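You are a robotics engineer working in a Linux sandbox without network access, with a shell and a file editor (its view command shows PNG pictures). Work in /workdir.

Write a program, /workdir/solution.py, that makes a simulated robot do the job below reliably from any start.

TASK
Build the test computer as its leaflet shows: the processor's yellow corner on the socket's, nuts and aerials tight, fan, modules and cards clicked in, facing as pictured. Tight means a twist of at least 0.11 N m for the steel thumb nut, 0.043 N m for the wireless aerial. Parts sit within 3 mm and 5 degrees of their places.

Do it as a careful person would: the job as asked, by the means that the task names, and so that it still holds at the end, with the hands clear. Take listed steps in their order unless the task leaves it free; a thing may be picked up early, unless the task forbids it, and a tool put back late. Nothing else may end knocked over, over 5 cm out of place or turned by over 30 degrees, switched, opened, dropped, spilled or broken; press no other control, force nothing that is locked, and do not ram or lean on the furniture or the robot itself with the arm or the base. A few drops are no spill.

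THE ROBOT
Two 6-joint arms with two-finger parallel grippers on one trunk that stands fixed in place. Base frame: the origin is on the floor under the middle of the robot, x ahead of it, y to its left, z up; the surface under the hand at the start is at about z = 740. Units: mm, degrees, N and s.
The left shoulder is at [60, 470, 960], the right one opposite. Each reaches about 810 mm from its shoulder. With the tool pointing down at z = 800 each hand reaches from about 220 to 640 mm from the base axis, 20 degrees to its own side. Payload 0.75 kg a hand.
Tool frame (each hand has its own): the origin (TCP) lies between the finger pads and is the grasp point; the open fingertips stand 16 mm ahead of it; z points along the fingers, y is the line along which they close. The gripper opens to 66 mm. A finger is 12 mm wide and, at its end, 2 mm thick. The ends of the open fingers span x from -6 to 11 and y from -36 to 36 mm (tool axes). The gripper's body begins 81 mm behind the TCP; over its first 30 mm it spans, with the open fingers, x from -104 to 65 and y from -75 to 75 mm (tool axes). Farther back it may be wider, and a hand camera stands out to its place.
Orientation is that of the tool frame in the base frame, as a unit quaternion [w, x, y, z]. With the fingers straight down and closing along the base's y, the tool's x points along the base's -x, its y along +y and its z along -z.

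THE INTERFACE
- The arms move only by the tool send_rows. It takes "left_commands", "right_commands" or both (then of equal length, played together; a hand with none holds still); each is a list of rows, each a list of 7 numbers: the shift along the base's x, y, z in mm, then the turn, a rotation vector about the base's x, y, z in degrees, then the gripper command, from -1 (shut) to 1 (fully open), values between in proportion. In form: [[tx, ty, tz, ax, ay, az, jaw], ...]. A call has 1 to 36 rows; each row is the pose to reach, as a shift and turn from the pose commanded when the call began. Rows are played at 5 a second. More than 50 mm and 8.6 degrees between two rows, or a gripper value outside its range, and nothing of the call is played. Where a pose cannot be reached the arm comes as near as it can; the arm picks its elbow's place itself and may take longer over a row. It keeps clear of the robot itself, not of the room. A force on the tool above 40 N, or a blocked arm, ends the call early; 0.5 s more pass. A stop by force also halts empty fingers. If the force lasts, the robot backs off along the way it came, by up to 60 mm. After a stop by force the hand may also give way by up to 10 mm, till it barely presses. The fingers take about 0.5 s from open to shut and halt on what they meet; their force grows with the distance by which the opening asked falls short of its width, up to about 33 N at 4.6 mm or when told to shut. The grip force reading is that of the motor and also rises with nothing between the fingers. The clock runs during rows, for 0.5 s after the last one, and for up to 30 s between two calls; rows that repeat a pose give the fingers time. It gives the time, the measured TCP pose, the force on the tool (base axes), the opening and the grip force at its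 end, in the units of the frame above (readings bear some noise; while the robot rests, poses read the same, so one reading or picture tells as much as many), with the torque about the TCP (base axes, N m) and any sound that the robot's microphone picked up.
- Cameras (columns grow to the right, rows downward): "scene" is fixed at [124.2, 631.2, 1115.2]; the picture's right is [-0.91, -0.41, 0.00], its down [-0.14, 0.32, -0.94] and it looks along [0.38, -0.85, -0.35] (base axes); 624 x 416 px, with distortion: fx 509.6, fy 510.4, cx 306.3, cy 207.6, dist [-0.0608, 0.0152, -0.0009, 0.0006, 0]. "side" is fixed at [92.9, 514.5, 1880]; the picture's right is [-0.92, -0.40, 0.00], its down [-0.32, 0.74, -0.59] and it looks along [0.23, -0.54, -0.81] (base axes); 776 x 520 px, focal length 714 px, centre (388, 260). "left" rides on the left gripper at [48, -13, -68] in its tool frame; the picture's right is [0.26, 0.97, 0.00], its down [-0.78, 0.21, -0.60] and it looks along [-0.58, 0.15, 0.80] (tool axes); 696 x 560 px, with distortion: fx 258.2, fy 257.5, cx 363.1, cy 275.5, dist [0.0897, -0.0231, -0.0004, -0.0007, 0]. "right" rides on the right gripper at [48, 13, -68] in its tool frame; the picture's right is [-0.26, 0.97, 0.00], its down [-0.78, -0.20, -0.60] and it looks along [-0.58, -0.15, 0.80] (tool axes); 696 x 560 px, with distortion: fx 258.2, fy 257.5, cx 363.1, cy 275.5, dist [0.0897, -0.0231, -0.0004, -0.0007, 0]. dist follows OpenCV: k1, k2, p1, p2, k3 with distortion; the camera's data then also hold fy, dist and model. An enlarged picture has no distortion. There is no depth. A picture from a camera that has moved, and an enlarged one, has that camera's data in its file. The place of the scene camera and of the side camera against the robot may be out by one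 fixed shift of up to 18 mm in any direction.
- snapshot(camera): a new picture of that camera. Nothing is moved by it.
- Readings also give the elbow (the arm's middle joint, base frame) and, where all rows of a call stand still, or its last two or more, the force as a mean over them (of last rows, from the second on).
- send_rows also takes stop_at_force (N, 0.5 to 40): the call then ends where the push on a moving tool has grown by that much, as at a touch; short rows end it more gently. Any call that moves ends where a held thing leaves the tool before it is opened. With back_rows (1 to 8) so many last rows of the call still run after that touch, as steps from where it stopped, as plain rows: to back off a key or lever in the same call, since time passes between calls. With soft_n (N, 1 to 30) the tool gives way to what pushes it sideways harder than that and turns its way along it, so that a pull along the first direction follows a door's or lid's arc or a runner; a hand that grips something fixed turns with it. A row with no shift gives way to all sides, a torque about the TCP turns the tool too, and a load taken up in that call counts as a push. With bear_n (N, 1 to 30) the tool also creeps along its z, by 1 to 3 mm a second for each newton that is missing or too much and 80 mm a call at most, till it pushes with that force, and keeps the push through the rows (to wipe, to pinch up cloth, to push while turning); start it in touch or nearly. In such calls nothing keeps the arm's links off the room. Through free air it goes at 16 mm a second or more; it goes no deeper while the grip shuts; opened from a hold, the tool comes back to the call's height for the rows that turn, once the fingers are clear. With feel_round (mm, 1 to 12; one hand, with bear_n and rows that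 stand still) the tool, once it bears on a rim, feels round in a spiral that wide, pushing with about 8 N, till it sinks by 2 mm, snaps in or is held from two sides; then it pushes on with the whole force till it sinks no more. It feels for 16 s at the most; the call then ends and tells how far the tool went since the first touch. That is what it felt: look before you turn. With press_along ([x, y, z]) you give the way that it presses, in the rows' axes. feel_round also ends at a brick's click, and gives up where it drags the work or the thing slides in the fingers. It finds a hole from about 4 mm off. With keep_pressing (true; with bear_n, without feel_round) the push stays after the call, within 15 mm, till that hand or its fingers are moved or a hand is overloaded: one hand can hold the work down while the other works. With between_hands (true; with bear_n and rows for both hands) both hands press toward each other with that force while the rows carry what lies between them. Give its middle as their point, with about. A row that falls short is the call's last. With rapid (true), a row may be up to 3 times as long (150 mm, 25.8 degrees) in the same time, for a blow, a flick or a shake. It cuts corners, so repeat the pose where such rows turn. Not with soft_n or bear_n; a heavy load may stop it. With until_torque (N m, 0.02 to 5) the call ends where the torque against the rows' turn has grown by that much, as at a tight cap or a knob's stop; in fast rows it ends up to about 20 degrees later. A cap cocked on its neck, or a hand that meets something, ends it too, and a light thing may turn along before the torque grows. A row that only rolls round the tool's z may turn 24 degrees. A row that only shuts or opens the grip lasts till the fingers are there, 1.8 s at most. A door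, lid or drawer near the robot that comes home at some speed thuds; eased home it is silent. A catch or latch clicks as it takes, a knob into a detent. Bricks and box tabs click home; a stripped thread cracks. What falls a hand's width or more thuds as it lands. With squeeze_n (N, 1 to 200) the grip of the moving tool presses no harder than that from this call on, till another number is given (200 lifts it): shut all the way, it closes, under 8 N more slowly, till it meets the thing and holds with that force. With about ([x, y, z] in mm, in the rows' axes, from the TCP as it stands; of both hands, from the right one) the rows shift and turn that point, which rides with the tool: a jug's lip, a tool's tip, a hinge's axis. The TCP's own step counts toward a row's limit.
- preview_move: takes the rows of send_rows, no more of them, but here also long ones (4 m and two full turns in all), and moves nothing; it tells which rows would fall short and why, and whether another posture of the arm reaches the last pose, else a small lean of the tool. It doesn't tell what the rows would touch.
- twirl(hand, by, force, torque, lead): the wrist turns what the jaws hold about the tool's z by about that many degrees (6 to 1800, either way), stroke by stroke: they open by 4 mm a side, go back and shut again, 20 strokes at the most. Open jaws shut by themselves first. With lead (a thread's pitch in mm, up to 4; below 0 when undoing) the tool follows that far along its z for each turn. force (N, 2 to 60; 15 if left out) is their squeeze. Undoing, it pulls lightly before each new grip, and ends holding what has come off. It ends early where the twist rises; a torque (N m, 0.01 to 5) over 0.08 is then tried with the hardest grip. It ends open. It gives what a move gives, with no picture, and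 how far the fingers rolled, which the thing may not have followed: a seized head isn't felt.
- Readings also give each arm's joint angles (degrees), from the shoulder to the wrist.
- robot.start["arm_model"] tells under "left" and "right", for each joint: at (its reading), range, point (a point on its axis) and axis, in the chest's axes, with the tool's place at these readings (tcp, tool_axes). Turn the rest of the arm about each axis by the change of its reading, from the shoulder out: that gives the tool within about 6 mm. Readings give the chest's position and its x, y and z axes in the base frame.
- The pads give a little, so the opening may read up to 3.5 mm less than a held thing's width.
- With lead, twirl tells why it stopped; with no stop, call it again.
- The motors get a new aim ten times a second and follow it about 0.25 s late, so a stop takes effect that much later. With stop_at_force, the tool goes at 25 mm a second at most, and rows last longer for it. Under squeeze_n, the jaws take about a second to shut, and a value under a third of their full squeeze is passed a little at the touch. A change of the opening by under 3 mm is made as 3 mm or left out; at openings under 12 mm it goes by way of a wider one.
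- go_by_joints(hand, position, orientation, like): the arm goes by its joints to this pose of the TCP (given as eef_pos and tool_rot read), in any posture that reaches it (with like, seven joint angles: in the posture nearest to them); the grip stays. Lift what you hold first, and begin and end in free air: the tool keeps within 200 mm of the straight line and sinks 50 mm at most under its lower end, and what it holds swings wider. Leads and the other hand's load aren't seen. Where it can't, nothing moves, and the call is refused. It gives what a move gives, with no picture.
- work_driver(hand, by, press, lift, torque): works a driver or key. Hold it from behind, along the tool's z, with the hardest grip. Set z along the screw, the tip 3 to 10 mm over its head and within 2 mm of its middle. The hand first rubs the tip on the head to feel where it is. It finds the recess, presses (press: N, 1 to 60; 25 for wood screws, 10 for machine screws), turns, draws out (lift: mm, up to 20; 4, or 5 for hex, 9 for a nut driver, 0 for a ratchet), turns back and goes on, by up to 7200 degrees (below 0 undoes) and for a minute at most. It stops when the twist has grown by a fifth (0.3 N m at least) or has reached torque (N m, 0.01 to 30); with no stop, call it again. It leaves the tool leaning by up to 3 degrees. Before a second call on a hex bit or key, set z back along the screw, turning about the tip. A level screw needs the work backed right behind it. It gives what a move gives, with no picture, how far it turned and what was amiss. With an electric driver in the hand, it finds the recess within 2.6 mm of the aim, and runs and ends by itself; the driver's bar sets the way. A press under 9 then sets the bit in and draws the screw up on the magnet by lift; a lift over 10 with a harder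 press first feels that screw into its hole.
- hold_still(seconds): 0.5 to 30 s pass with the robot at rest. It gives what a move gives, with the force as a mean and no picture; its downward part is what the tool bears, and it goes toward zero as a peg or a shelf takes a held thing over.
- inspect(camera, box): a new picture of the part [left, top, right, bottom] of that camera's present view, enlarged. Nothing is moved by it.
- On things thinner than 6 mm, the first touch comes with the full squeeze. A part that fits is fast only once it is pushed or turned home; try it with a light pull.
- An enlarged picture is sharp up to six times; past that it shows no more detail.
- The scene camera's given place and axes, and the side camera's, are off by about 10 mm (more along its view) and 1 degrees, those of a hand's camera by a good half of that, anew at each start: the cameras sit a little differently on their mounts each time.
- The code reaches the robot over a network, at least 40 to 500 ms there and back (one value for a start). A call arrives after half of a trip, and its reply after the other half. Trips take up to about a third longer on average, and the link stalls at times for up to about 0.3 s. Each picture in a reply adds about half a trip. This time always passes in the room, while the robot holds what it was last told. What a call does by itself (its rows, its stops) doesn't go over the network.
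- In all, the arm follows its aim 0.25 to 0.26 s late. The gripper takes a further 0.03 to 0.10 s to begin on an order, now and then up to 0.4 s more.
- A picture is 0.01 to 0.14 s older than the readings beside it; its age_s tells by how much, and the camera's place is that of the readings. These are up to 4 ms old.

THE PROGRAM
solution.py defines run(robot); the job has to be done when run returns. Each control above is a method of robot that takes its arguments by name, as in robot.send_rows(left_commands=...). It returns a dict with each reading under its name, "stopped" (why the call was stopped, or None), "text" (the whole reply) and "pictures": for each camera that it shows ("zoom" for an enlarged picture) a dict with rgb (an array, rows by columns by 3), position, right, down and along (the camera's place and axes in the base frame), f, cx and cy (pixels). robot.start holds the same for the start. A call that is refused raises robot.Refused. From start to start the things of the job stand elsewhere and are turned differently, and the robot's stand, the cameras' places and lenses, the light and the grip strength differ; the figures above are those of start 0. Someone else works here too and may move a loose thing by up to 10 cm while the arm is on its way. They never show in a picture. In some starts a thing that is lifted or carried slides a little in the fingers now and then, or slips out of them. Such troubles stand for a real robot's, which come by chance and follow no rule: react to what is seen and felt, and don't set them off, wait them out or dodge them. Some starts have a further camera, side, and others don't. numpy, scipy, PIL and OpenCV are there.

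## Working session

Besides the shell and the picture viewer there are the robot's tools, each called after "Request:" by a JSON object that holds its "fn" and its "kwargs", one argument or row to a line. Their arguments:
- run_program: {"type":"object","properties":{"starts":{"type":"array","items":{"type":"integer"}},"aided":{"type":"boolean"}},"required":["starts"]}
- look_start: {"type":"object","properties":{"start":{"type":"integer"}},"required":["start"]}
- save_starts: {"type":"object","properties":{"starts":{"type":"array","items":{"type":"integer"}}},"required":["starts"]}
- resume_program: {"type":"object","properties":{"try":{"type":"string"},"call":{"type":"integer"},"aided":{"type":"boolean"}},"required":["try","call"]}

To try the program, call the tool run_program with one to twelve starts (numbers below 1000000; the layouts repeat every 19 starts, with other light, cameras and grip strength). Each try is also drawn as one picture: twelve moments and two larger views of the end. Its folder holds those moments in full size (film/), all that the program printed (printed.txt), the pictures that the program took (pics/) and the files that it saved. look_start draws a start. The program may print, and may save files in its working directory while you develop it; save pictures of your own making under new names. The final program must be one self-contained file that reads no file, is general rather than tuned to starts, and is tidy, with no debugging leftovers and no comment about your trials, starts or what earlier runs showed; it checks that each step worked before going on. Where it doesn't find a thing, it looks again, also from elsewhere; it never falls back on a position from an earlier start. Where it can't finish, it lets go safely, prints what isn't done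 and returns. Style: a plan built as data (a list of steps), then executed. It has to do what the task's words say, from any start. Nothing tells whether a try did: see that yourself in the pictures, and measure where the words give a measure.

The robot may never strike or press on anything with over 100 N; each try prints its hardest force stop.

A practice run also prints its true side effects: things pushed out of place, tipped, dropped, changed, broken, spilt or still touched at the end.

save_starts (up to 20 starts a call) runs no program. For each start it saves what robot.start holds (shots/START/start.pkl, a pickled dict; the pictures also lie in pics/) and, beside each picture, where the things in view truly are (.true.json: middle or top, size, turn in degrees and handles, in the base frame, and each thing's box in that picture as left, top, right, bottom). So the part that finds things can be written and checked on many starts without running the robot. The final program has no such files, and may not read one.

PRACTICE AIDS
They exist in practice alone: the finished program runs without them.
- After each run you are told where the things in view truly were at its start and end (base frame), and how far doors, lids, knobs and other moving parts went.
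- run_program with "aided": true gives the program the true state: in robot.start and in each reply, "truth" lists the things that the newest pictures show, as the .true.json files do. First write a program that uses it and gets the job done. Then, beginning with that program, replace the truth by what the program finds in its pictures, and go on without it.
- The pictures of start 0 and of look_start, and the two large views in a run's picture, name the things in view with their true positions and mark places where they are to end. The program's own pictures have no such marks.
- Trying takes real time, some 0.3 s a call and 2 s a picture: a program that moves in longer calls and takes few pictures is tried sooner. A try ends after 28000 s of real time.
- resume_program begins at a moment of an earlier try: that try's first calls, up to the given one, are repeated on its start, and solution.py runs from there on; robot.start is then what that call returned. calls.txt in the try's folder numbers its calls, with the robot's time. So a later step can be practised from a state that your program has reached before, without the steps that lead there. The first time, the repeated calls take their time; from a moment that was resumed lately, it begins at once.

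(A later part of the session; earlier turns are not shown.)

```bash
cd /workdir && cat src/a_geom.py src/b_shape.py src/c_view.py src/d_fit.py
```

```text
import itertools

import cv2
import numpy as np
from scipy.spatial import cKDTree
from scipy.spatial.distance import cdist
from scipy.spatial.transform import Rotation

norm = np.linalg.norm


# ---------------------------------------------------------------- geometry

def turn(vector):
    """Rotation matrix of a rotation vector in degrees."""
    return cv2.Rodrigues(np.radians(np.asarray(vector, float)))[0]


def turn_of(matrix):
    """Rotation vector in degrees of the rotation in a matrix or pose."""
    return np.degrees(cv2.Rodrigues(np.ascontiguousarray(matrix[:3, :3]))[0].ravel())


def rx(angle):
    return turn([angle, 0, 0])


def ry(angle):
    return turn([0, angle, 0])


def rz(angle):
    return turn([0, 0, angle])


def pose(place=(0, 0, 0), rotation=None):
    result = np.eye(4)
    result[:3, 3] = place
    if rotation is not None:
        result[:3, :3] = rotation
    return result


def inverse(frame):
    return pose(-frame[:3, :3].T @ frame[:3, 3], frame[:3, :3].T)


def carry(frame, points):
    """Points given in a frame, in that frame's parent."""
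    return np.asarray(points, float) @ frame[:3, :3].T + frame[:3, 3]


def shifted(frame, shift):
    return pose(frame[:3, 3] + shift, frame[:3, :3])


def nudged(frame, step):
    """The frame shifted by step[:3] and turned by step[3:] about its own origin, in its parent's axes."""
    return pose(frame[:3, 3] + step[:3], turn(step[3:]) @ frame[:3, :3])


def offset(start, end):
    """The step by which nudged() takes one frame to the other."""
    return np.r_[end[:3, 3] - start[:3, 3], turn_of(end[:3, :3] @ start[:3, :3].T)]


def apart(one, other):
    """Distance and angle between two frames."""
    step = offset(one, other)
    return norm(step[:3]), norm(step[3:])


def unit(vectors):
    vectors = np.asarray(vectors, float)
    return vectors / np.maximum(norm(vectors, axis=-1, keepdims=True), 1e-9)


def square(matrix):
    """The rotation nearest to a matrix."""
    u, _, v = np.linalg.svd(matrix)
    return u @ v
from a_geom import *


# ---------------------------------------------------------------- shapes

def box(x, y, size_x, size_y, low, high, colour=None):
    return np.array([x, y, (low + high) / 2, size_x / 2, size_y / 2, (high - low) / 2, 0]), colour


def rod(x, y, diameter, low, high, colour=None):
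    return np.array([x, y, (low + high) / 2, diameter / 2, diameter / 2, (high - low) / 2, 1]), colour


def patch(axis, level, corners, colour=None, side=1):
    """A flat mark on the face across an axis; the corners give the two other coordinates."""
    return np.insert(np.array(corners, float), axis, level, axis=1), side * np.eye(3)[axis], colour


def oblong(u, v, size_u, size_v):
    return [(u + a * size_u / 2, v + b * size_v / 2) for a, b in ((-1, -1), (1, -1), (1, 1), (-1, 1))]


def ring(u, v, diameter):
    angles = np.linspace(0, 2 * np.pi, int(np.clip(2.5 * diameter, 14, 48)), endpoint=False)
    return np.c_[u + diameter / 2 * np.cos(angles), v + diameter / 2 * np.sin(angles)]


def depth_in(solids, points):
    """Signed distance of each point to each solid (negative inside)."""
    local = np.abs(points[:, None] - solids[:, :3])
    beyond = local - solids[:, 3:6]
    rods = solids[:, 6] > 0
    if rods.any():
        beyond[:, rods, 0] = np.hypot(local[:, rods, 0], local[:, rods, 1]) - solids[rods, 3]
        beyond[:, rods, 1] = -1e3
    return norm(np.maximum(beyond, 0), axis=2) + np.minimum(beyond.max(2), 0)


def hides(solids, eye, points, margin=-0.25):
    """Which points the solids, grown by a margin, hide from the eye."""
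    ray = eye - points
    ray = np.where(np.abs(ray) < 1e-6, 1e-6, ray)[:, None].astype(np.float32)
    start = (points[:, None] - solids[:, :3]).astype(np.float32)
    half = np.maximum(solids[:, 3:6] + margin, 0.01).astype(np.float32)
    middle, width = -start / ray, half / np.abs(ray)
    enter, leave = middle - width, middle + width
    rods = solids[:, 6] > 0
    if rods.any():
        flat, across = start[:, rods, :2], ray[..., :2]
        length = (across ** 2).sum(2)
        nearest = -(flat * across).sum(2) / length
        chord = half[rods, 0] ** 2 - ((flat + nearest[..., None] * across) ** 2).sum(2)
        chord = np.sign(chord) * np.sqrt(np.abs(chord) / length)
        enter[:, rods, 0], leave[:, rods, 0] = nearest - chord, nearest + chord
    return (np.maximum(enter.max(2), 0) < np.minimum(leave.min(2), 1)).any(1)


class Shape:
    """Boxes and upright rods with flat marks on them, sampled along their edges and over their faces."""

    def __init__(self, solids, marks=(), spacing=2.5, rounding=0.0):
        self.solids = np.array([solid for solid, _ in solids])
        self.spacing, self.rounding = spacing, rounding
        self.low = (self.solids[:, :3] - self.solids[:, 3:6]).min(0)
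        self.high = (self.solids[:, :3] + self.solids[:, 3:6]).max(0)
        self.middle, self.radius = (self.low + self.high) / 2, norm(self.high - self.low) / 2
        self.corners = np.array(list(itertools.product(*zip(self.low, self.high))))
        edges, faces, self.flanks = [], [], []
        for solid, colour in solids:
            (self._add_rod if solid[6] else self._add_box)(solid[:3], solid[3:6], colour, edges, faces)
        self.points = np.vstack([face[0] for face in faces])
        self.normals = np.vstack([np.broadcast_to(face[1], face[0].shape) for face in faces])
        self.colours = np.concatenate([[face[2] or ""] * len(face[0]) for face in faces]).astype("U8")
        for corners, normal, colour in marks:
            self._add_mark(corners, normal, colour, edges)
        outside = depth_in(self.solids, self.points + 0.3 * self.normals).min(1) > 0
        self.points, self.normals, self.colours = self.points[outside], self.normals[outside], self.colours[outside]
        self.edges = np.vstack(edges)
        self.skin = np.vstack([self.points, self.edges[:, 0]])
        cells = np.unique((self.skin // 7).astype(int), axis=0, return_index=True)[1]
        self.balls = np.c_[self.skin[cells], np.full(len(cells), 4.5)]

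    def _line(self, start, end, one, other):
        """Rows of point, direction and the normals of the two faces that meet there."""
        count = max(1, int(round(norm(end - start) / self.spacing)))
        points = start + np.outer((np.arange(count) + 0.5) / count, end - start)
        return np.stack(np.broadcast_arrays(points, unit(end - start), one, other), 1)

    def _spread(self, half):
        count = max(1, int(round(half / self.spacing)))
        return ((np.arange(count) + 0.5) / count * 2 - 1) * half

    def _add_box(self, middle, half, colour, edges, faces):
        for axis in range(3):
            along, one, other = np.roll(np.eye(3), -axis, 0)
            for a, b in itertools.product((-1, 1), repeat=2):
                corner = middle + (a * one + b * other) * half
                edges.append(self._line(corner - along * half, corner + along * half, a * one, b * other))
            grid = np.array([u * one + v * other for u in self._spread(half @ one) for v in self._spread(half @ other)])
            faces += [(middle + side * along * half + grid, side * along, colour) for side in (-1, 1)]

    def _add_rod(self, middle, half, colour, edges, faces):
        up = np.array([0, 0, 1.0])
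        out = np.insert(unit(ring(0, 0, 2 * half[0])), 2, 0, axis=1)
        for side in (-1, 1):
            end = middle + side * up * half
            edges.append(np.stack(np.broadcast_arrays(end + out * half[0], np.cross(up, out), out, side * up), 1))
            faces.append((end + out[::3] * half[0] * 0.7, side * up, colour))
        faces += [(middle + level * up + out[::2] * half[0], out[::2], colour) for level in self._spread(half[2])]
        self.flanks.append((self._line(middle - up * half, middle + up * half, up, up), half[0]))

    def _add_mark(self, corners, normal, colour, edges):
        edges += [self._line(a, b, normal, normal) for a, b in zip(corners, np.roll(corners, -1, 0))]
        inward = np.cross(normal, np.roll(corners, -1, 0) - corners)
        inward *= np.sign((corners.mean(0) - corners[0]) @ inward[0])
        on_face = np.abs((self.points - corners[0]) @ normal) < 0.8
        within = (((self.points[:, None] - corners) * unit(inward)).sum(2) > -1).all(1)
        keep = ~(on_face & within)
        inner = corners.mean(0) + np.concatenate([(corners - corners.mean(0))[::1 + len(corners) // 8] * share
                                                  for share in (0.3, 0.6)])
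        self.points = np.vstack([self.points[keep], inner])
        self.normals = np.vstack([self.normals[keep], np.broadcast_to(normal, inner.shape)])
        self.colours = np.concatenate([self.colours[keep], [colour or ""] * len(inner)])

    def outline(self, eye):
        """Points and directions of the edges that an eye sees, and which of them lie on the silhouette."""
        edges = [self.edges]
        for line, radius in self.flanks:
            toward = (eye - line[0, 0]) * [1, 1, 0]
            share = radius / max(norm(toward), radius + 1e-3)
            for side in (-1, 1):
                out = unit(toward) * share + side * np.cross([0, 0, 1], unit(toward)) * np.sqrt(1 - share ** 2)
                edges.append(np.stack(np.broadcast_arrays(line[:, 0] + radius * out, line[:, 1],
                                                          unit(toward), -unit(toward)), 1))
        points, along, one, other = np.vstack(edges).transpose(1, 0, 2)
        ray = unit(eye - points)
        facing = np.stack([(one * ray).sum(1), (other * ray).sum(1)])
        rim = facing.min(0) < 0.02
        seen = facing.max(0) > 0.03
        seen[seen] = ~hides(self.solids, eye, points[seen])
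        if self.rounding:
            out = unit(np.cross(along, ray))
            out *= np.sign((out * (one + other)).sum(1, keepdims=True))
            corner = np.abs((one * other).sum(1, keepdims=True)) < 0.5
            points = points + corner * self.rounding * (np.where(rim[:, None], out, unit(one + other)) - one - other)
        return points[seen], along[seen], rim[seen]
from b_shape import *


# ---------------------------------------------------------------- pictures and fitting

def sample(image, pixels):
    pixels = np.asarray(pixels, np.float32)
    flat = pixels.reshape(-1, 2)
    padded = np.resize(flat, (len(flat) // 256 + 1, 256, 2))
    values = cv2.remap(image, padded, None, cv2.INTER_LINEAR, borderMode=cv2.BORDER_REPLICATE)
    return values.reshape(-1, *image.shape[2:])[:len(flat)].reshape(*pixels.shape[:-1], *image.shape[2:])


def stroke_scores(strokes, pixels, tangents):
    """What View.strokes holds at some pixels, for edges that run along the tangents."""
    way = np.round(np.arctan2(tangents[..., 1], tangents[..., 0]) * 8 / np.pi).astype(int) % 8
    columns, rows = np.moveaxis(np.clip(pixels + 0.5, 0, np.array(strokes.shape[:0:-1]) - 1).astype(int), -1, 0)
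    return strokes[way, rows, columns]


class View:
    """A picture with its lens, the pose of its camera and the pixels that the fingers leave free."""

    def __init__(self, picture, camera):
        self.camera = camera
        self.rgb = picture["rgb"]
        self.focal = np.array([picture["f"], picture.get("fy", picture["f"])], float)
        self.centre = np.array([picture["cx"], picture["cy"]], float)
        self.lens = np.array(picture.get("dist", np.zeros(5)), float)
        self.size = np.array(self.rgb.shape[1::-1])
        self.free = np.ones(self.rgb.shape[:2], np.float32)
        self.smooth = cv2.GaussianBlur(self.rgb.astype(np.float32), (0, 0), 0.7)

    def pixels(self, local):
        """Pixels of points that are given in the camera's frame."""
        depth = np.maximum(local[..., 2], 1e-3)
        x, y = local[..., 0] / depth, local[..., 1] / depth
        if self.lens.any():
            k1, k2, p1, p2, k3 = self.lens
            r = np.minimum(x * x + y * y, 3.2)
            grow = 1 + r * (k1 + r * (k2 + r * k3))
            x, y = (x * grow + 2 * p1 * x * y + p2 * (r + 2 * x * x), y * grow + p1 * (r + 2 * y * y) + 2 * p2 * x * y)
        return np.clip(np.stack([x, y], -1) * self.focal + self.centre, -1e4, 1e4)

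    def project(self, points):
        return self.pixels(carry(inverse(self.camera), points))

    def rays(self, pixels):
        """Directions, in the world, in which pixels look."""
        flat = (np.asarray(pixels, float).reshape(-1, 2) - self.centre) / self.focal
        guess = flat.copy()
        for _ in range(12 if self.lens.any() else 0):
            guess += 0.9 * (flat - (self.pixels(np.c_[guess, np.ones(len(guess))]) - self.centre) / self.focal)
        return unit(np.c_[guess, np.ones(len(guess))]) @ self.camera[:3, :3].T

    def on_level(self, pixels, level):
        rays = self.rays(pixels)
        return self.camera[:3, 3] + rays * ((level - self.camera[2, 3]) / np.minimum(rays[:, 2], -1e-3))[:, None]

    def shows(self, pixels, border=3):
        inside = ((pixels >= border) & (pixels < self.size - 1 - border)).all(-1)
        return inside & (sample(self.free, pixels) > 0.9) if inside.any() else inside

    def strokes(self, reach):
        """For each of eight directions, how much of an edge runs that way within reach of each pixel."""
        shade = np.log(self.smooth + 12)
        right, down = cv2.Sobel(shade, -1, 1, 0, scale=1 / 8), cv2.Sobel(shade, -1, 0, 1, scale=1 / 8)
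        rr, rd, dd = (right * right).mean(2), (right * down).mean(2), (down * down).mean(2)
        maps = []
        for angle in np.arange(8) * np.pi / 8:
            along = np.abs(rr * np.cos(angle) ** 2 + rd * np.sin(2 * angle) + dd * np.sin(angle) ** 2)
            rise = np.maximum(np.sqrt(np.abs(rr + dd - along)) - 1.5 * np.sqrt(along) - 0.005, 0).astype(np.float32)
            wide = cv2.dilate(rise / (rise + 0.03) * self.free, np.ones((2 * reach + 1, 2 * reach + 1)))
            maps.append(cv2.GaussianBlur(wide, (0, 0), 0.7 * reach))
        return np.stack(maps)

    def slopes(self, frame, points):
        """Pixels of a frame's points, and how they move as the frame is nudged."""
        to_camera = inverse(self.camera)
        lever = points @ frame[:3, :3].T
        local = carry(to_camera, lever + frame[:3, 3])
        pixels = self.pixels(local)
        by_shift = np.stack([self.pixels(local + 0.01 * axis) - pixels for axis in to_camera[:3, :3].T], -1) / 0.01
        return pixels, np.concatenate([by_shift, np.radians(np.cross(lever[:, None], by_shift))], -1)


class Edges:
    """The steps in brightness or colour that lie across a shape's edges in one view."""

    def __init__(self, view, shape, frame, reach, others=()):
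        eye = view.camera[:3, 3]
        points, along, rim = shape.outline(carry(inverse(frame), eye))
        world = carry(frame, points)
        pixels = view.project(world)
        tangent = view.project(world + 0.1 * along @ frame[:3, :3].T) - pixels
        scale = view.focal[0] / norm(world - eye, axis=1)
        keep = view.shows(pixels) & (norm(tangent, axis=1) > 0.025 * scale)
        for solids, place in others:
            if keep.any():
                back = inverse(place)
                keep[keep] = ~hides(solids, carry(back, eye), carry(back, world[keep]))
        self.view, self.points, self.rim, self.pixels = view, points[keep], rim[keep], pixels[keep]
        self.count = keep.sum()
        if not self.count:
            return
        self.scale = np.median(scale[keep])
        tangent = unit(tangent[keep])
        self.normals = tangent[:, ::-1] * [1, -1]
        self.weights = self._uncrowded(tangent)
        span = np.ceil(np.clip(reach * self.scale, 2, 60)) + 2
        steps = np.arange(-span, span + 0.1, 0.5)
        line = self.pixels[:, None] + steps[:, None] * self.normals[:, None]
        wide = np.clip(0.3 * shape.spacing * self.scale, 0.7, 2.5)
        profile = sum(sample(view.smooth, line + side * wide * tangent[:, None]) for side in (-1, 0, 1)) / 3
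        rise = np.sqrt(((profile[:, 3:] - profile[:, :-3]) ** 2).mean(2))
        before, here, after = rise[:, :-2], rise[:, 1:-1], rise[:, 2:]
        peak = (here > before) & (here >= after) & view.shows(line[:, 2:-3], 1)
        self.places = steps[2:-3] + 0.25 + 0.25 * (before - after) / np.minimum(before + after - 2 * here, -1e-6)
        contrast = np.maximum(here - 1.2, 0) / (2.5 + 0.03 * profile[:, 2:-3].mean(2))
        self.strength = peak * contrast / (1 + contrast)

    def _uncrowded(self, tangent):
        """Less weight for edges that run too close beside each other to be told apart."""
        weights = np.ones(self.count)
        one, other = cKDTree(self.pixels).query_pairs(6, output_type="ndarray").T
        across = np.abs(((self.pixels[one] - self.pixels[other]) * self.normals[one]).sum(1))
        close = (across > 0.6) & (across < 3) & (np.abs((tangent[one] * tangent[other]).sum(1)) > 0.97)
        weights[one[close]] = weights[other[close]] = 0.25
        return weights

    def match(self, frame, spread):
        """For each edge point: the way to its likeliest step, that step's worth, and the point's slopes."""
        pixels, slopes = self.view.slopes(frame, self.points)
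        way = self.places - ((pixels - self.pixels) * self.normals).sum(1, keepdims=True)
        worth = self.strength * np.exp(-0.5 * (way / max(spread * self.scale, 0.9)) ** 2)
        best = np.arange(self.count), worth.argmax(1)
        return way[best], worth[best], (slopes * self.normals[..., None]).sum(1)
from c_view import *


def trust(shift, angle):
    """Information matrix of a pose that is known to so many millimetres and degrees."""
    return np.diag(1 / np.r_[np.broadcast_to(shift, 3), np.broadcast_to(angle, 3)] ** 2.0)


def fit(shape, frame, views, spreads=(3, 2, 1.2, 0.7, 0.4), prior=None, others=()):
    """Moves a shape till its edges lie on those in the views; gives frame, edge support and information."""
    aim, belief = prior or (frame, trust(30, 30))
    support, information = 0.0, belief
    for spread in spreads:
        found = [edges for edges in (Edges(view, shape, frame, 2.5 * spread, others) for view in views) if edges.count]
        for _ in range(3 if found else 0):
            information, pull, worths = belief.copy(), belief @ offset(frame, aim), []
            for edges in found:
                way, worth, slopes = edges.match(frame, spread)
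                noise = max(0.5, 0.35 * spread * edges.scale)
                weight = edges.weights * worth / (noise ** 2 + way ** 2) * 0.3
                information += slopes.T @ (slopes * weight[:, None])
                pull += slopes.T @ (weight * way)
                worths.append(worth)
            frame = nudged(frame, np.linalg.solve(information, pull))
            support = np.concatenate(worths).mean()
    return frame, support, information
```

```bash
cd /workdir && cat src/e_board.py src/f_hand.py src/g_sight.py src/h_arm.py
```

```text
from d_fit import *


# ---------------------------------------------------------------- the bench
# The world's frame lies on the table under the middle of the mainboard; the ports are on its +y side.

TABLE = 740.0
MAT, PCB, SLOT_TOP = 12.0, 29.0, 37.4

# The small bright components on the circuit board, which serve as landmarks.
SPECKS = np.insert(np.reshape([
    -101.56, 25.49, -98.11, 115.84, -94.45, -82.66, -91.96, -23.93, -87.15, 9.67, -91.17, 15.15, -86.65, 79.41,
    -83.31, 126.57, -74.27, -91.60, -75.77, -30.82, -68.23, -28.40, -71.35, 6.58, -68.26, 33.67, -80.65, 41.79,
    -75.18, 56.53, -73.40, 77.94, -67.83, 78.05, -80.69, 94.59, -76.35, 99.65, -73.28, 105.55, -73.85, 111.36,
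    -53.01, -89.38, -52.96, -84.67, -60.01, -13.21, -64.26, 101.47, -66.76, 119.16, -55.33, 120.48, -64.65, 127.15,
    -41.70, -96.33, -42.59, -90.50, -46.40, -46.08, -43.02, -40.88, -37.56, -21.64, -37.87, -13.44, -38.78, -5.88,
    -38.63, 39.78, -38.67, 43.99, -42.44, 75.33, -43.27, 105.16, -24.05, -95.19, -36.25, -85.53, -24.69, -82.49,
    -24.11, -77.44, -34.73, -71.87, -36.47, -34.92, -25.77, -2.86, -33.47, 33.60, -30.42, 57.87, -27.09, 95.57,
    -32.25, 112.41, -33.03, 128.26, -11.68, -73.32, -12.13, -57.44, -22.14, -53.56, -8.81, -49.13, -16.58, -42.85,
    -14.95, -6.10, -9.03, -5.83, -9.09, 0.37, -12.90, 2.80, -12.97, 9.23, -7.84, 10.52, -8.99, 24.54, -20.75, 26.06,
    -8.40, 47.45, -15.50, 49.91, -11.53, 54.88, -10.73, 63.31, -20.16, 82.67, -6.77, -75.85, -0.62, -72.18,
    3.27, -16.21, -2.38, 37.52, 6.63, 63.68, -1.54, 93.08, -1.59, 119.82, 13.42, -92.20, 18.78, -90.79, 14.61, -66.66,
    9.95, -61.88, 17.25, -47.92, 16.67, 2.17, 34.34, -93.62, 28.05, -93.11, 29.27, -88.35, 30.87, -79.08,
    35.11, -67.77, 28.51, -19.93, 35.27, 68.73, 41.89, -97.44, 38.16, -92.67, 40.34, -65.52, 46.47, -56.22,
    41.45, 70.61, 59.70, -56.08, 62.53, -41.58, 58.55, -20.59, 65.05, 68.60, 60.19, 72.96, 73.57, -64.97,
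    76.18, -55.00, 77.85, -14.34, 79.97, -1.72, 71.48, 24.98, 73.52, 31.94, 81.28, 50.20, 69.36, 55.98, 77.16, 91.38,
    89.56, -64.85, 88.09, -58.20, 94.15, -51.04, 89.07, -42.83, 83.01, -8.44, 96.35, -7.57, 89.67, -3.07,
    94.46, 22.38, 86.68, 57.67, 96.79, 63.53, 99.71, -53.16, 104.36, -20.13, 97.63, 50.96, 105.47, 52.56,
    102.66, 82.90, 97.74, 87.88, 102.14, 92.39], (-1, 2)), 2, PCB, axis=1)

SLOTS = {"right memory": (36, -31, 132.8, 8.2), "left memory": (36, 104.9, 132.8, 8.2),
         "orange": (-4.4, -83.75, 28.6, 10.3), "yellow": (66.5, -83.85, 54.6, 10),
         "graphics": (-57.9, 49.35, 8.2, 92), "sound": (-99, 75, 9.9, 28.8)}
SOCKET = (36, 36.95)
STUDS = [(-24, 36.95), (96, 36.95)]
POSTS = [(-85.4, -126.8), (84.4, -126.9)]

MAINBOARD = Shape(
    [box(0, 0, 240, 290, MAT, 17.5), box(0, 15.2, 225.5, 244.2, PCB - 1.6, PCB), box(*SOCKET, 47.9, 47.9, PCB, 33.2),
     box(-69.1, -53.3, 34, 35, PCB, 38), box(36, 79.7, 66, 5.5, PCB, 35.7), box(36, -6.2, 68, 7.8, PCB, 34.6)]
    + [box(*slot, PCB, SLOT_TOP) for slot in SLOTS.values()]
    + [box(x, 129.7, 16, 14, PCB, 42.7) for x in (-19.6, 14.3, 50.4, 85.3)]
    + [solid for stud in STUDS for solid in (rod(*stud, 8.9, PCB, 38.3), rod(*stud, 5, 38.3, 55))]
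    + [solid for post in POSTS for solid in (rod(*post, 12.5, 17.5, 41.8), rod(*post, 5.9, 41.8, 49.7))], spacing=5)
from e_board import *


# ---------------------------------------------------------------- the gripper

OPEN, TIP, PAD_X = 66.0, 16.0, 3.0

# Cuts through a finger: z, then its span in x and, from the inside of its tip, in y.
FINGER = np.array([(16, -1.4, 8.4, 0, 2), (0, -7, 11.3, 1.6, 9.3), (-25, -16, 16.4, 4.2, 20.3), (-33, -19, 29, 5, 24),
                   (-46, -24, 33, 6.2, 25), (-58, -28, 32, 7, 25), (-80, -26, 27, 8, 28)], float)
FINGER_EDGES = np.array([(-1.5, -0.1, 15.8, -23.9, 6.15, -46.1), (8.35, 2.3, 15.6, 16.5, 20.2, -25.05),
                         (2.48, 1.7, -0.5, -14.72, 6.48, -48.06), (1.5, 1.83, 0.7, 6.24, 4.23, -23.4),
                         (8.9, 0.48, 13.2, 15.6, 4.46, -22.35)]).reshape(-1, 2, 3)


def finger_cut(z):
    return [np.interp(-z, -FINGER[:, 0], FINGER[:, column]) for column in range(1, 5)]


def finger_balls():
    """Balls (middle and radius) that fill one finger."""
    balls, z = [], TIP - 1.2
    while z > -80:
        left, right, inner, outer = finger_cut(z)
        radius = (outer - inner) / 2
        count = int(np.ceil((right - left - 2 * radius) / (1.5 * radius))) + 1
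        balls += [(x, inner + radius, z, 1.05 * radius) for x in np.linspace(left + radius, right - radius, count)]
        z -= 1.5 * radius
    return np.array(balls)


FINGER_BALLS = finger_balls()
BODY_BALLS = np.array([(x, y, -101, 27) for x in (-16, 11) for y in (-53, -18, 18, 53)]
                      + [(x, y, -116, 29) for x in (-58, -94) for y in (-6, 6)]
                      + [(0, 0, z, 37) for z in (-140, -172, -204)] + [(38, 0, -105, 17)], float)


def hand_balls(sign, gap):
    """Balls that fill a gripper, in its tool frame."""
    finger = FINGER_BALLS + [0, gap / 2, 0, 0]
    return np.vstack([finger, finger * [1, -1, 1, 1], BODY_BALLS, [(56, 13 * sign, -86, 22)]])


class Fingers:
    """The straight edges of the open fingers, to be fitted like a shape."""
    spacing = 2

    def __init__(self, gap):
        lines = np.vstack([(FINGER_EDGES + [0, gap / 2, 0]) * [1, side, 1] for side in (-1, 1)])
        counts = (norm(lines[:, 1] - lines[:, 0], axis=1) / self.spacing).astype(int)
        self.points = np.vstack([np.linspace(*line, count) for line, count in zip(lines, counts)])
        self.along = np.repeat(unit(lines[:, 1] - lines[:, 0]), counts, 0)

    def outline(self, eye):
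        return self.points, self.along, np.ones(len(self.points), bool)


def mask_fingers(view, tool, gap, margin=0.7):
    """Marks the pixels that the fingers of a gripper cover."""
    to_camera = inverse(view.camera) @ tool
    share = np.linspace(0, 1, 7)[:, None, None]
    for side in (-1, 1):
        cuts = np.array([[(x, side * (y + gap / 2), z + margin) for x in (left - margin, right + margin)
                          for y in (inner - margin, outer + margin)] for z, left, right, inner, outer in FINGER])
        for one, other in zip(cuts, cuts[1:]):
            corners = one + share * (other - one)
            local = carry(to_camera, (corners + share[:, None] * (corners[:, [2, 3, 0, 1]] - corners)).reshape(-1, 3))
            local = local[local[:, 2] > 3]
            if len(local) > 2:
                cv2.fillConvexPoly(view.free, cv2.convexHull(view.pixels(local).astype(np.int32)), 0)
from f_hand import *


# ---------------------------------------------------------------- finding the fingers and the mainboard

def eye_in_tool(pictures, nominal, gap):
    """The pose of a hand's camera in its tool frame, from where its pictures show the fingers."""
    views, fingers = [View(picture, nominal) for picture in pictures], Fingers(gap)
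    steps = np.arange(-16.5, 17, 1.5)
    shifts = np.stack(np.meshgrid(steps, steps, steps), -1).reshape(-1, 3)
    points, along = fingers.points[::2], fingers.along[::2]
    strokes = np.mean([view.strokes(4) for view in views], 0)
    pixels = views[0].project(points + shifts[:, None])
    scores = stroke_scores(strokes, pixels, views[0].project(points + along) - views[0].project(points))
    seen = ((pixels > 0) & (pixels < views[0].size)).all(-1)
    fits = [fit(fingers, pose(shifts[index]), views, (1.2, 0.7, 0.4, 0.2, 0.15), (np.eye(4), trust(7, 0.5)))
            for index in np.argsort(-(scores * seen).sum(1) / (seen.sum(1) + 10))[:3]]
    frame, support, _ = max(fits, key=lambda found: found[1])
    return inverse(frame) @ nominal, support


def green_patch(view, level):
    """Middle and turn of the largest green patch at about a level, or None."""
    corner = view.camera[:2, 3] - 500
    x, y = np.meshgrid(corner[0] + np.arange(0, 1000, 4), corner[1] + np.arange(0, 1000, 4))
    pixels = view.project(np.stack([x, y, np.full_like(x, level)], -1))
    red, green, blue = sample(view.smooth, pixels).transpose(2, 0, 1)
    mask = (green > 1.08 * red + 3) & (green > 1.04 * blue + 2) & view.shows(pixels)
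    mask = cv2.morphologyEx(mask.astype(np.uint8), cv2.MORPH_CLOSE, np.ones((7, 7)))
    outlines = cv2.findContours(cv2.morphologyEx(mask, cv2.MORPH_OPEN, np.ones((5, 5))), cv2.RETR_EXTERNAL,
                                cv2.CHAIN_APPROX_SIMPLE)[0]
    largest = max(outlines, key=cv2.contourArea, default=None)
    if largest is None or cv2.contourArea(largest) < 500:
        return None
    (u, v), _, angle = cv2.minAreaRect(largest)
    return corner + [4 * u, 4 * v], (angle + 45) % 90 - 45


def specks_in(view, margin):
    """Pixels of the small bright marks on the level of the circuit board."""
    density = 2.5
    x, y = np.meshgrid(np.arange(-118 - margin, 118 + margin, 1 / density),
                       np.arange(-112 - margin, 142 + margin, 1 / density))
    plane = np.stack([x, y, np.full_like(x, PCB)], -1)
    pixels = view.project(plane).astype(np.float32)
    red = cv2.remap(view.smooth[..., 0], pixels, None, cv2.INTER_LINEAR)
    bump = cv2.GaussianBlur(red, (0, 0), 1.3) - cv2.GaussianBlur(red, (0, 0), 3.2)
    rows, columns = np.nonzero(((bump == cv2.dilate(bump, np.ones((9, 9)))) & (bump > 3.5))[8:-8, 8:-8])
    ray = plane[rows + 8, columns + 8] - view.camera[:3, 3]
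    sharp = (ray ** 2).sum(1) < 2.2 * view.focal[0] * np.abs(ray[:, 2])
    sharp &= view.shows(pixels[rows + 8, columns + 8], 5)
    rows, columns = rows[sharp], columns[sharp]
    window = np.lib.stride_tricks.sliding_window_view(red, (17, 17))[rows, columns]
    down, right = np.mgrid[-8:9, -8:9]
    radius = np.hypot(down, right)
    border = window[:, (radius > 6.5) & (radius < 8.3)]
    ground = np.median(border, 1)
    height = window[:, 8, 8] - ground
    alone = (np.percentile(np.abs(border - ground[:, None]), 88, axis=1) < 0.27 * height) & (height > 10)
    mass = np.maximum(window - (ground + 0.35 * height)[:, None, None], 0)[alone] * (radius < 6)
    shift = np.stack([(mass * right).sum((1, 2)), (mass * down).sum((1, 2)), np.zeros(len(mass))], 1)
    return view.project(plane[rows + 8, columns + 8][alone] + shift / mass.sum((1, 2))[:, None] / density)


def settle_on_specks(view, pixels, frame, belief, gates):
    """Fits the board's frame to the specks that lie within each gate in turn."""
    aim, pairs = frame, np.zeros(0, int)
    for gate in gates:
        expected, slopes = view.slopes(frame, SPECKS)
        scale = view.focal[0] / norm(carry(frame, SPECKS) - view.camera[:3, 3], axis=1)
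        gap, nearest = cKDTree(pixels).query(expected)
        pairs = np.nonzero(gap < np.maximum(gate * scale, 0.9))[0]
        miss = pixels[nearest[pairs]] - expected[pairs]
        weight = np.repeat(1 / (np.maximum(0.2, 0.2 * gate * scale[pairs]) ** 2 + 0.5 * (miss ** 2).sum(1)), 2)
        slopes = slopes[pairs].reshape(-1, 6)
        information = belief + slopes.T @ (slopes * weight[:, None])
        pull = belief @ offset(frame, aim) + slopes.T @ (weight * miss.ravel())
        frame = nudged(frame, np.linalg.solve(information, pull))
    return frame, len(pairs), information


def board_by_specks(view, shift, angle, tries=150):
    """Where the board seems to lie if the camera is out by about so much; None where too few specks agree."""
    pixels = specks_in(view, min(2.5 * shift, 120))
    if len(pixels) < 7:
        return None
    eye, random, best = view.camera[:3, 3], np.random.default_rng(0), (None, 0, None)
    rays = view.rays(pixels)
    for attempt in range(tries):
        wobble = random.normal(size=4) * min(1, attempt / 15)
        swing = turn(wobble[:3] * angle)
        tipped = rays @ swing.T
        lifted = eye + [0, 0, wobble[3] * min(shift, 12)]
        spots = (lifted + tipped * ((PCB - lifted[2]) / np.minimum(tipped[:, 2:], -0.05)))[:, :2]
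        votes = (SPECKS[:, None, :2] - spots).reshape(-1, 2)
        votes = votes[norm(votes, axis=1) < 3 * shift + 4 * angle]
        if len(votes) < 7:
            continue
        slide = votes[cKDTree(votes).query_ball_point(votes, 1.8, return_length=True).argmax()]
        camera = pose(lifted + np.r_[slide, 0], swing @ view.camera[:3, :3])
        result = settle_on_specks(view, pixels, view.camera @ inverse(camera), trust(20, 5),
                                  (2.5, 2.5, 2, 1.5, 1, 0.6, 0.4))
        best = max(best, result, key=lambda found: found[1])
        if best[1] >= max(9, min(0.5 * len(pixels), 22)):
            break
    return best if best[1] >= 9 else None
from g_sight import *


# ---------------------------------------------------------------- the arms

OFFSET, HAND = 59.55, 199.74
LIMITS = np.array([(-120, 120), (-70, 62), (30, 158), (-165, 165), (14, 118), (-165, 165)], float)
STIFFNESS = np.radians([60, 290, 220, 10, 37, 10])     # N m per degree
CALIBRATION_SPREAD = np.r_[[60] * 3, 1, 1, 20, [2] * 6, [0.2] * 3, [0.7] * 3, [0.15] * 3]


def chain(sign, joints):
    """The tool's pose in the robot's base frame, with a point on each joint's axis and those axes."""
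    rotation, place = np.eye(3), np.array([60, -470 * sign, 960.0])
    points, axes = [], []
    for index, link in enumerate(((0, 0, 0), (OFFSET, 0, 300), (0, 0, 300), (0, 0, 0), (0, 0, 0), (0, 0, HAND))):
        axis = np.array((0, 1.0, 0) if index in (1, 2, 4) else (0, 0, sign))
        points.append(place)
        axes.append(rotation @ axis)
        rotation = rotation @ turn(axis * joints[index])
        place = place + rotation @ link
    return pose(place, rotation), np.array(points), np.array(axes)


def unchain(sign, frames):
    """Joint angles for one or many tool poses in the robot's base frame; not a number where out of reach."""
    wrist = frames[..., :3, 3] - HAND * frames[..., :3, 2] - [60, -470 * sign, 960]
    upper, span = np.hypot(OFFSET, 300), norm(wrist, axis=-1)
    span = np.where((span < upper + 300) & (span > 10), span, np.nan)
    swing, bend = np.arctan2(wrist[..., 1], wrist[..., 0]), np.arctan2(OFFSET, 300)
    shoulder = np.arccos(wrist[..., 2] / span) - np.arccos((upper ** 2 + span ** 2 - 9e4) / (2 * upper * span)) - bend
    elbow = np.pi - np.arccos((upper ** 2 + 9e4 - span ** 2) / (600 * upper)) + bend
    cos, sin, pitch = np.cos(swing)[..., None], np.sin(swing)[..., None], (shoulder + elbow)[..., None]
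    ahead, y = cos * frames[..., 0, :3] + sin * frames[..., 1, :3], cos * frames[..., 1, :3] - sin * frames[..., 0, :3]
    x = np.cos(pitch) * ahead - np.sin(pitch) * frames[..., 2, :3]
    z = np.sin(pitch) * ahead + np.cos(pitch) * frames[..., 2, :3]
    return np.degrees(np.stack([sign * swing, shoulder, elbow, sign * np.arctan2(y[..., 2], x[..., 2]),
                                np.arccos(np.clip(z[..., 2], -1, 1)), sign * np.arctan2(z[..., 1], -z[..., 0])], -1))


def torques(points, axes, place, force):
    """The joint torques (N m) that a force at a place makes."""
    return (np.cross(place - points, force) * axes).sum(1) / 1000


def weight_torques(sign, joints):
    """The torques that the arm's own weight makes."""
    tool, points, axes = chain(sign, joints)
    links = ((7.85, (points[1] + points[2]) / 2, 2), (8.83, (points[2] + points[3]) / 2, 3),
             (8.83, points[3] + 100 * tool[:3, 2], 6))
    return sum(torques(points, axes, place, (0, 0, -weight)) * (np.arange(6) < count) for weight, place, count in links)


class Arm:
    """One arm: what it reads, what it was told, and how its readings relate to the world."""

    def __init__(self, side, reply):
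        self.side, self.sign = side, 1 if side == "right" else -1
        s = self.sign
        self.mount = pose((48, 13 * s, -68), square(np.array(
            [(-0.2578 * s, 0.9662, 0), (-0.7749, -0.2066 * s, -0.5974), (-0.5772, -0.1542 * s, 0.8019)]).T))
        self.mount = nudged(self.mount, np.array([-0.4, -0.42 * s, 0.15, -0.01 * s, 0.045, -0.1 * s]))
        self.eye = self.mount
        self.rough_base, self.errors, self.sightings = pose((0, 0, -TABLE)), np.zeros(21), []
        self.lean, self.trim = np.zeros(6), np.zeros(6)
        self.held, self.in_hand, self.jaw = None, None, OPEN
        self.rest = np.array([5, -32, 118, 0, 85, 5.0])
        self.note(reply)
        self.start_afresh()

    def start_afresh(self):
        """Takes the pose that is read for the one that was asked."""
        self.aim, self.lean, self.trim = self.read, np.zeros(6), np.zeros(6)
        self.command = chain(self.sign, self.read + self.lag(self.read, self.lean))[0]

    def note(self, reply):
        w, x, y, z = reply[self.side + "_tool_rot"]
        frame = pose(reply[self.side + "_eef_pos"], Rotation.from_quat([x, y, z, w]).as_matrix())
        self.read = unchain(self.sign, frame)
        self.gap = reply[self.side + "_finger_gap"]

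    @property
    def base(self):
        return nudged(self.rough_base, self.errors[:6])

    def bend(self, read):
        """By how much the joints truly differ from their readings."""
        load = weight_torques(self.sign, read)
        return self.errors[6:12] + np.insert(self.errors[12:15], [0, 2, 3], 0) * load

    def tool_at(self, read):
        return self.base @ chain(self.sign, read + self.bend(read))[0] @ nudged(np.eye(4), self.errors[15:])

    @property
    def tool(self):
        return self.tool_at(self.read)

    def true_joints(self, frames):
        return unchain(self.sign, inverse(self.base) @ frames @ inverse(nudged(np.eye(4), self.errors[15:])))

    def margin(self, frames):
        """How many degrees the joints stay within their limits at one or many poses."""
        joints = self.true_joints(frames)
        return np.nan_to_num(np.minimum(joints - LIMITS[:, 0], LIMITS[:, 1] - joints).min(-1), nan=-99)

    def read_for(self, frame):
        joints = self.true_joints(frame)
        return joints - self.bend(joints - self.errors[6:12]) if np.isfinite(joints).all() else joints

    def lag(self, read, lean):
        """How far the command has to lead each joint, against its sag and its friction on the side it leans to."""
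        load = weight_torques(self.sign, read)
        friction = np.array([0.08, 0.085 * abs(load[1]), 0.25, 0.04, 0.08, 0.04])
        return load * [0, -0.15, -0.085, -0.5, -0.37, 0] + lean * friction

    def correction(self, miss):
        """The change of the joints that makes up for a small miss, sparing those that have much friction."""
        tool, points, axes = chain(self.sign, self.read)
        slopes = np.c_[np.radians(np.cross(axes, tool[:3, 3] - points)), axes].T
        back = self.base[:3, :3].T
        weight = slopes.T @ trust(0.2, 0.4)
        return np.linalg.solve(weight @ slopes + np.diag(np.array([0.2, 0.4, 0.2, 1, 1, 1]) ** -2.0),
                               weight @ np.r_[back @ miss[:3], back @ miss[3:]])

    def learn(self, read, apparent, information):
        """Fits the arm's errors to all sightings of the mainboard, given where it has just seemed to lie."""
        tool = inverse(apparent) @ self.tool_at(read)
        about_tool = np.eye(6)
        about_tool[:3, 3:] = np.radians(np.cross(tool[:3, 3], np.eye(3))).T
        scatter = np.linalg.inv(information) + about_tool @ np.linalg.inv(trust(0.35, 0.06)) @ about_tool.T
        self.sightings.append((read, tool, np.linalg.inv(scatter)))
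        for _ in range(3 if len(self.sightings) < 4 else 1):
            belief = np.diag(CALIBRATION_SPREAD ** -2.0)
            pull = -belief @ self.errors
            for joints, seen, weight in self.sightings[:12] + self.sightings[12:][-30:]:
                slopes, miss = self._slopes(joints), offset(np.eye(4), self.tool_at(joints) @ inverse(seen))
                weight = weight / (1 + (len(self.sightings) > 3) * miss @ weight @ miss / 60)
                belief += slopes.T @ weight @ slopes
                pull -= slopes.T @ weight @ miss
            self.errors = self.errors + np.linalg.solve(belief, pull)

    def _slopes(self, read):
        """How the tool moves, as a shift and turn about the world's origin, with each of the errors."""
        base, load = self.base, weight_torques(self.sign, read)
        tool, points, axes = chain(self.sign, read + self.bend(read))
        tool, axes = base @ tool, axes @ base[:3, :3].T

        def turning(places, about):
            return np.c_[np.radians(np.cross(places, about)), about]
        joints = turning(carry(base, points), axes)
        return np.vstack([np.eye(3, 6), turning(base[:3, 3], np.eye(3)), joints, (joints * load[:, None])[[1, 2, 4]],
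                          np.c_[tool[:3, :3].T, np.zeros((3, 3))], turning(tool[:3, 3], tool[:3, :3].T)]).T

    def link_balls(self, read):
        """Balls along the upper arm and the forearm."""
        points = carry(self.base, chain(self.sign, read + self.errors[6:12])[1])
        return np.c_[np.vstack([np.linspace(points[1], points[2], 6), np.linspace(points[2], points[3], 7)[1:]]),
                     np.full(12, 45)]
```

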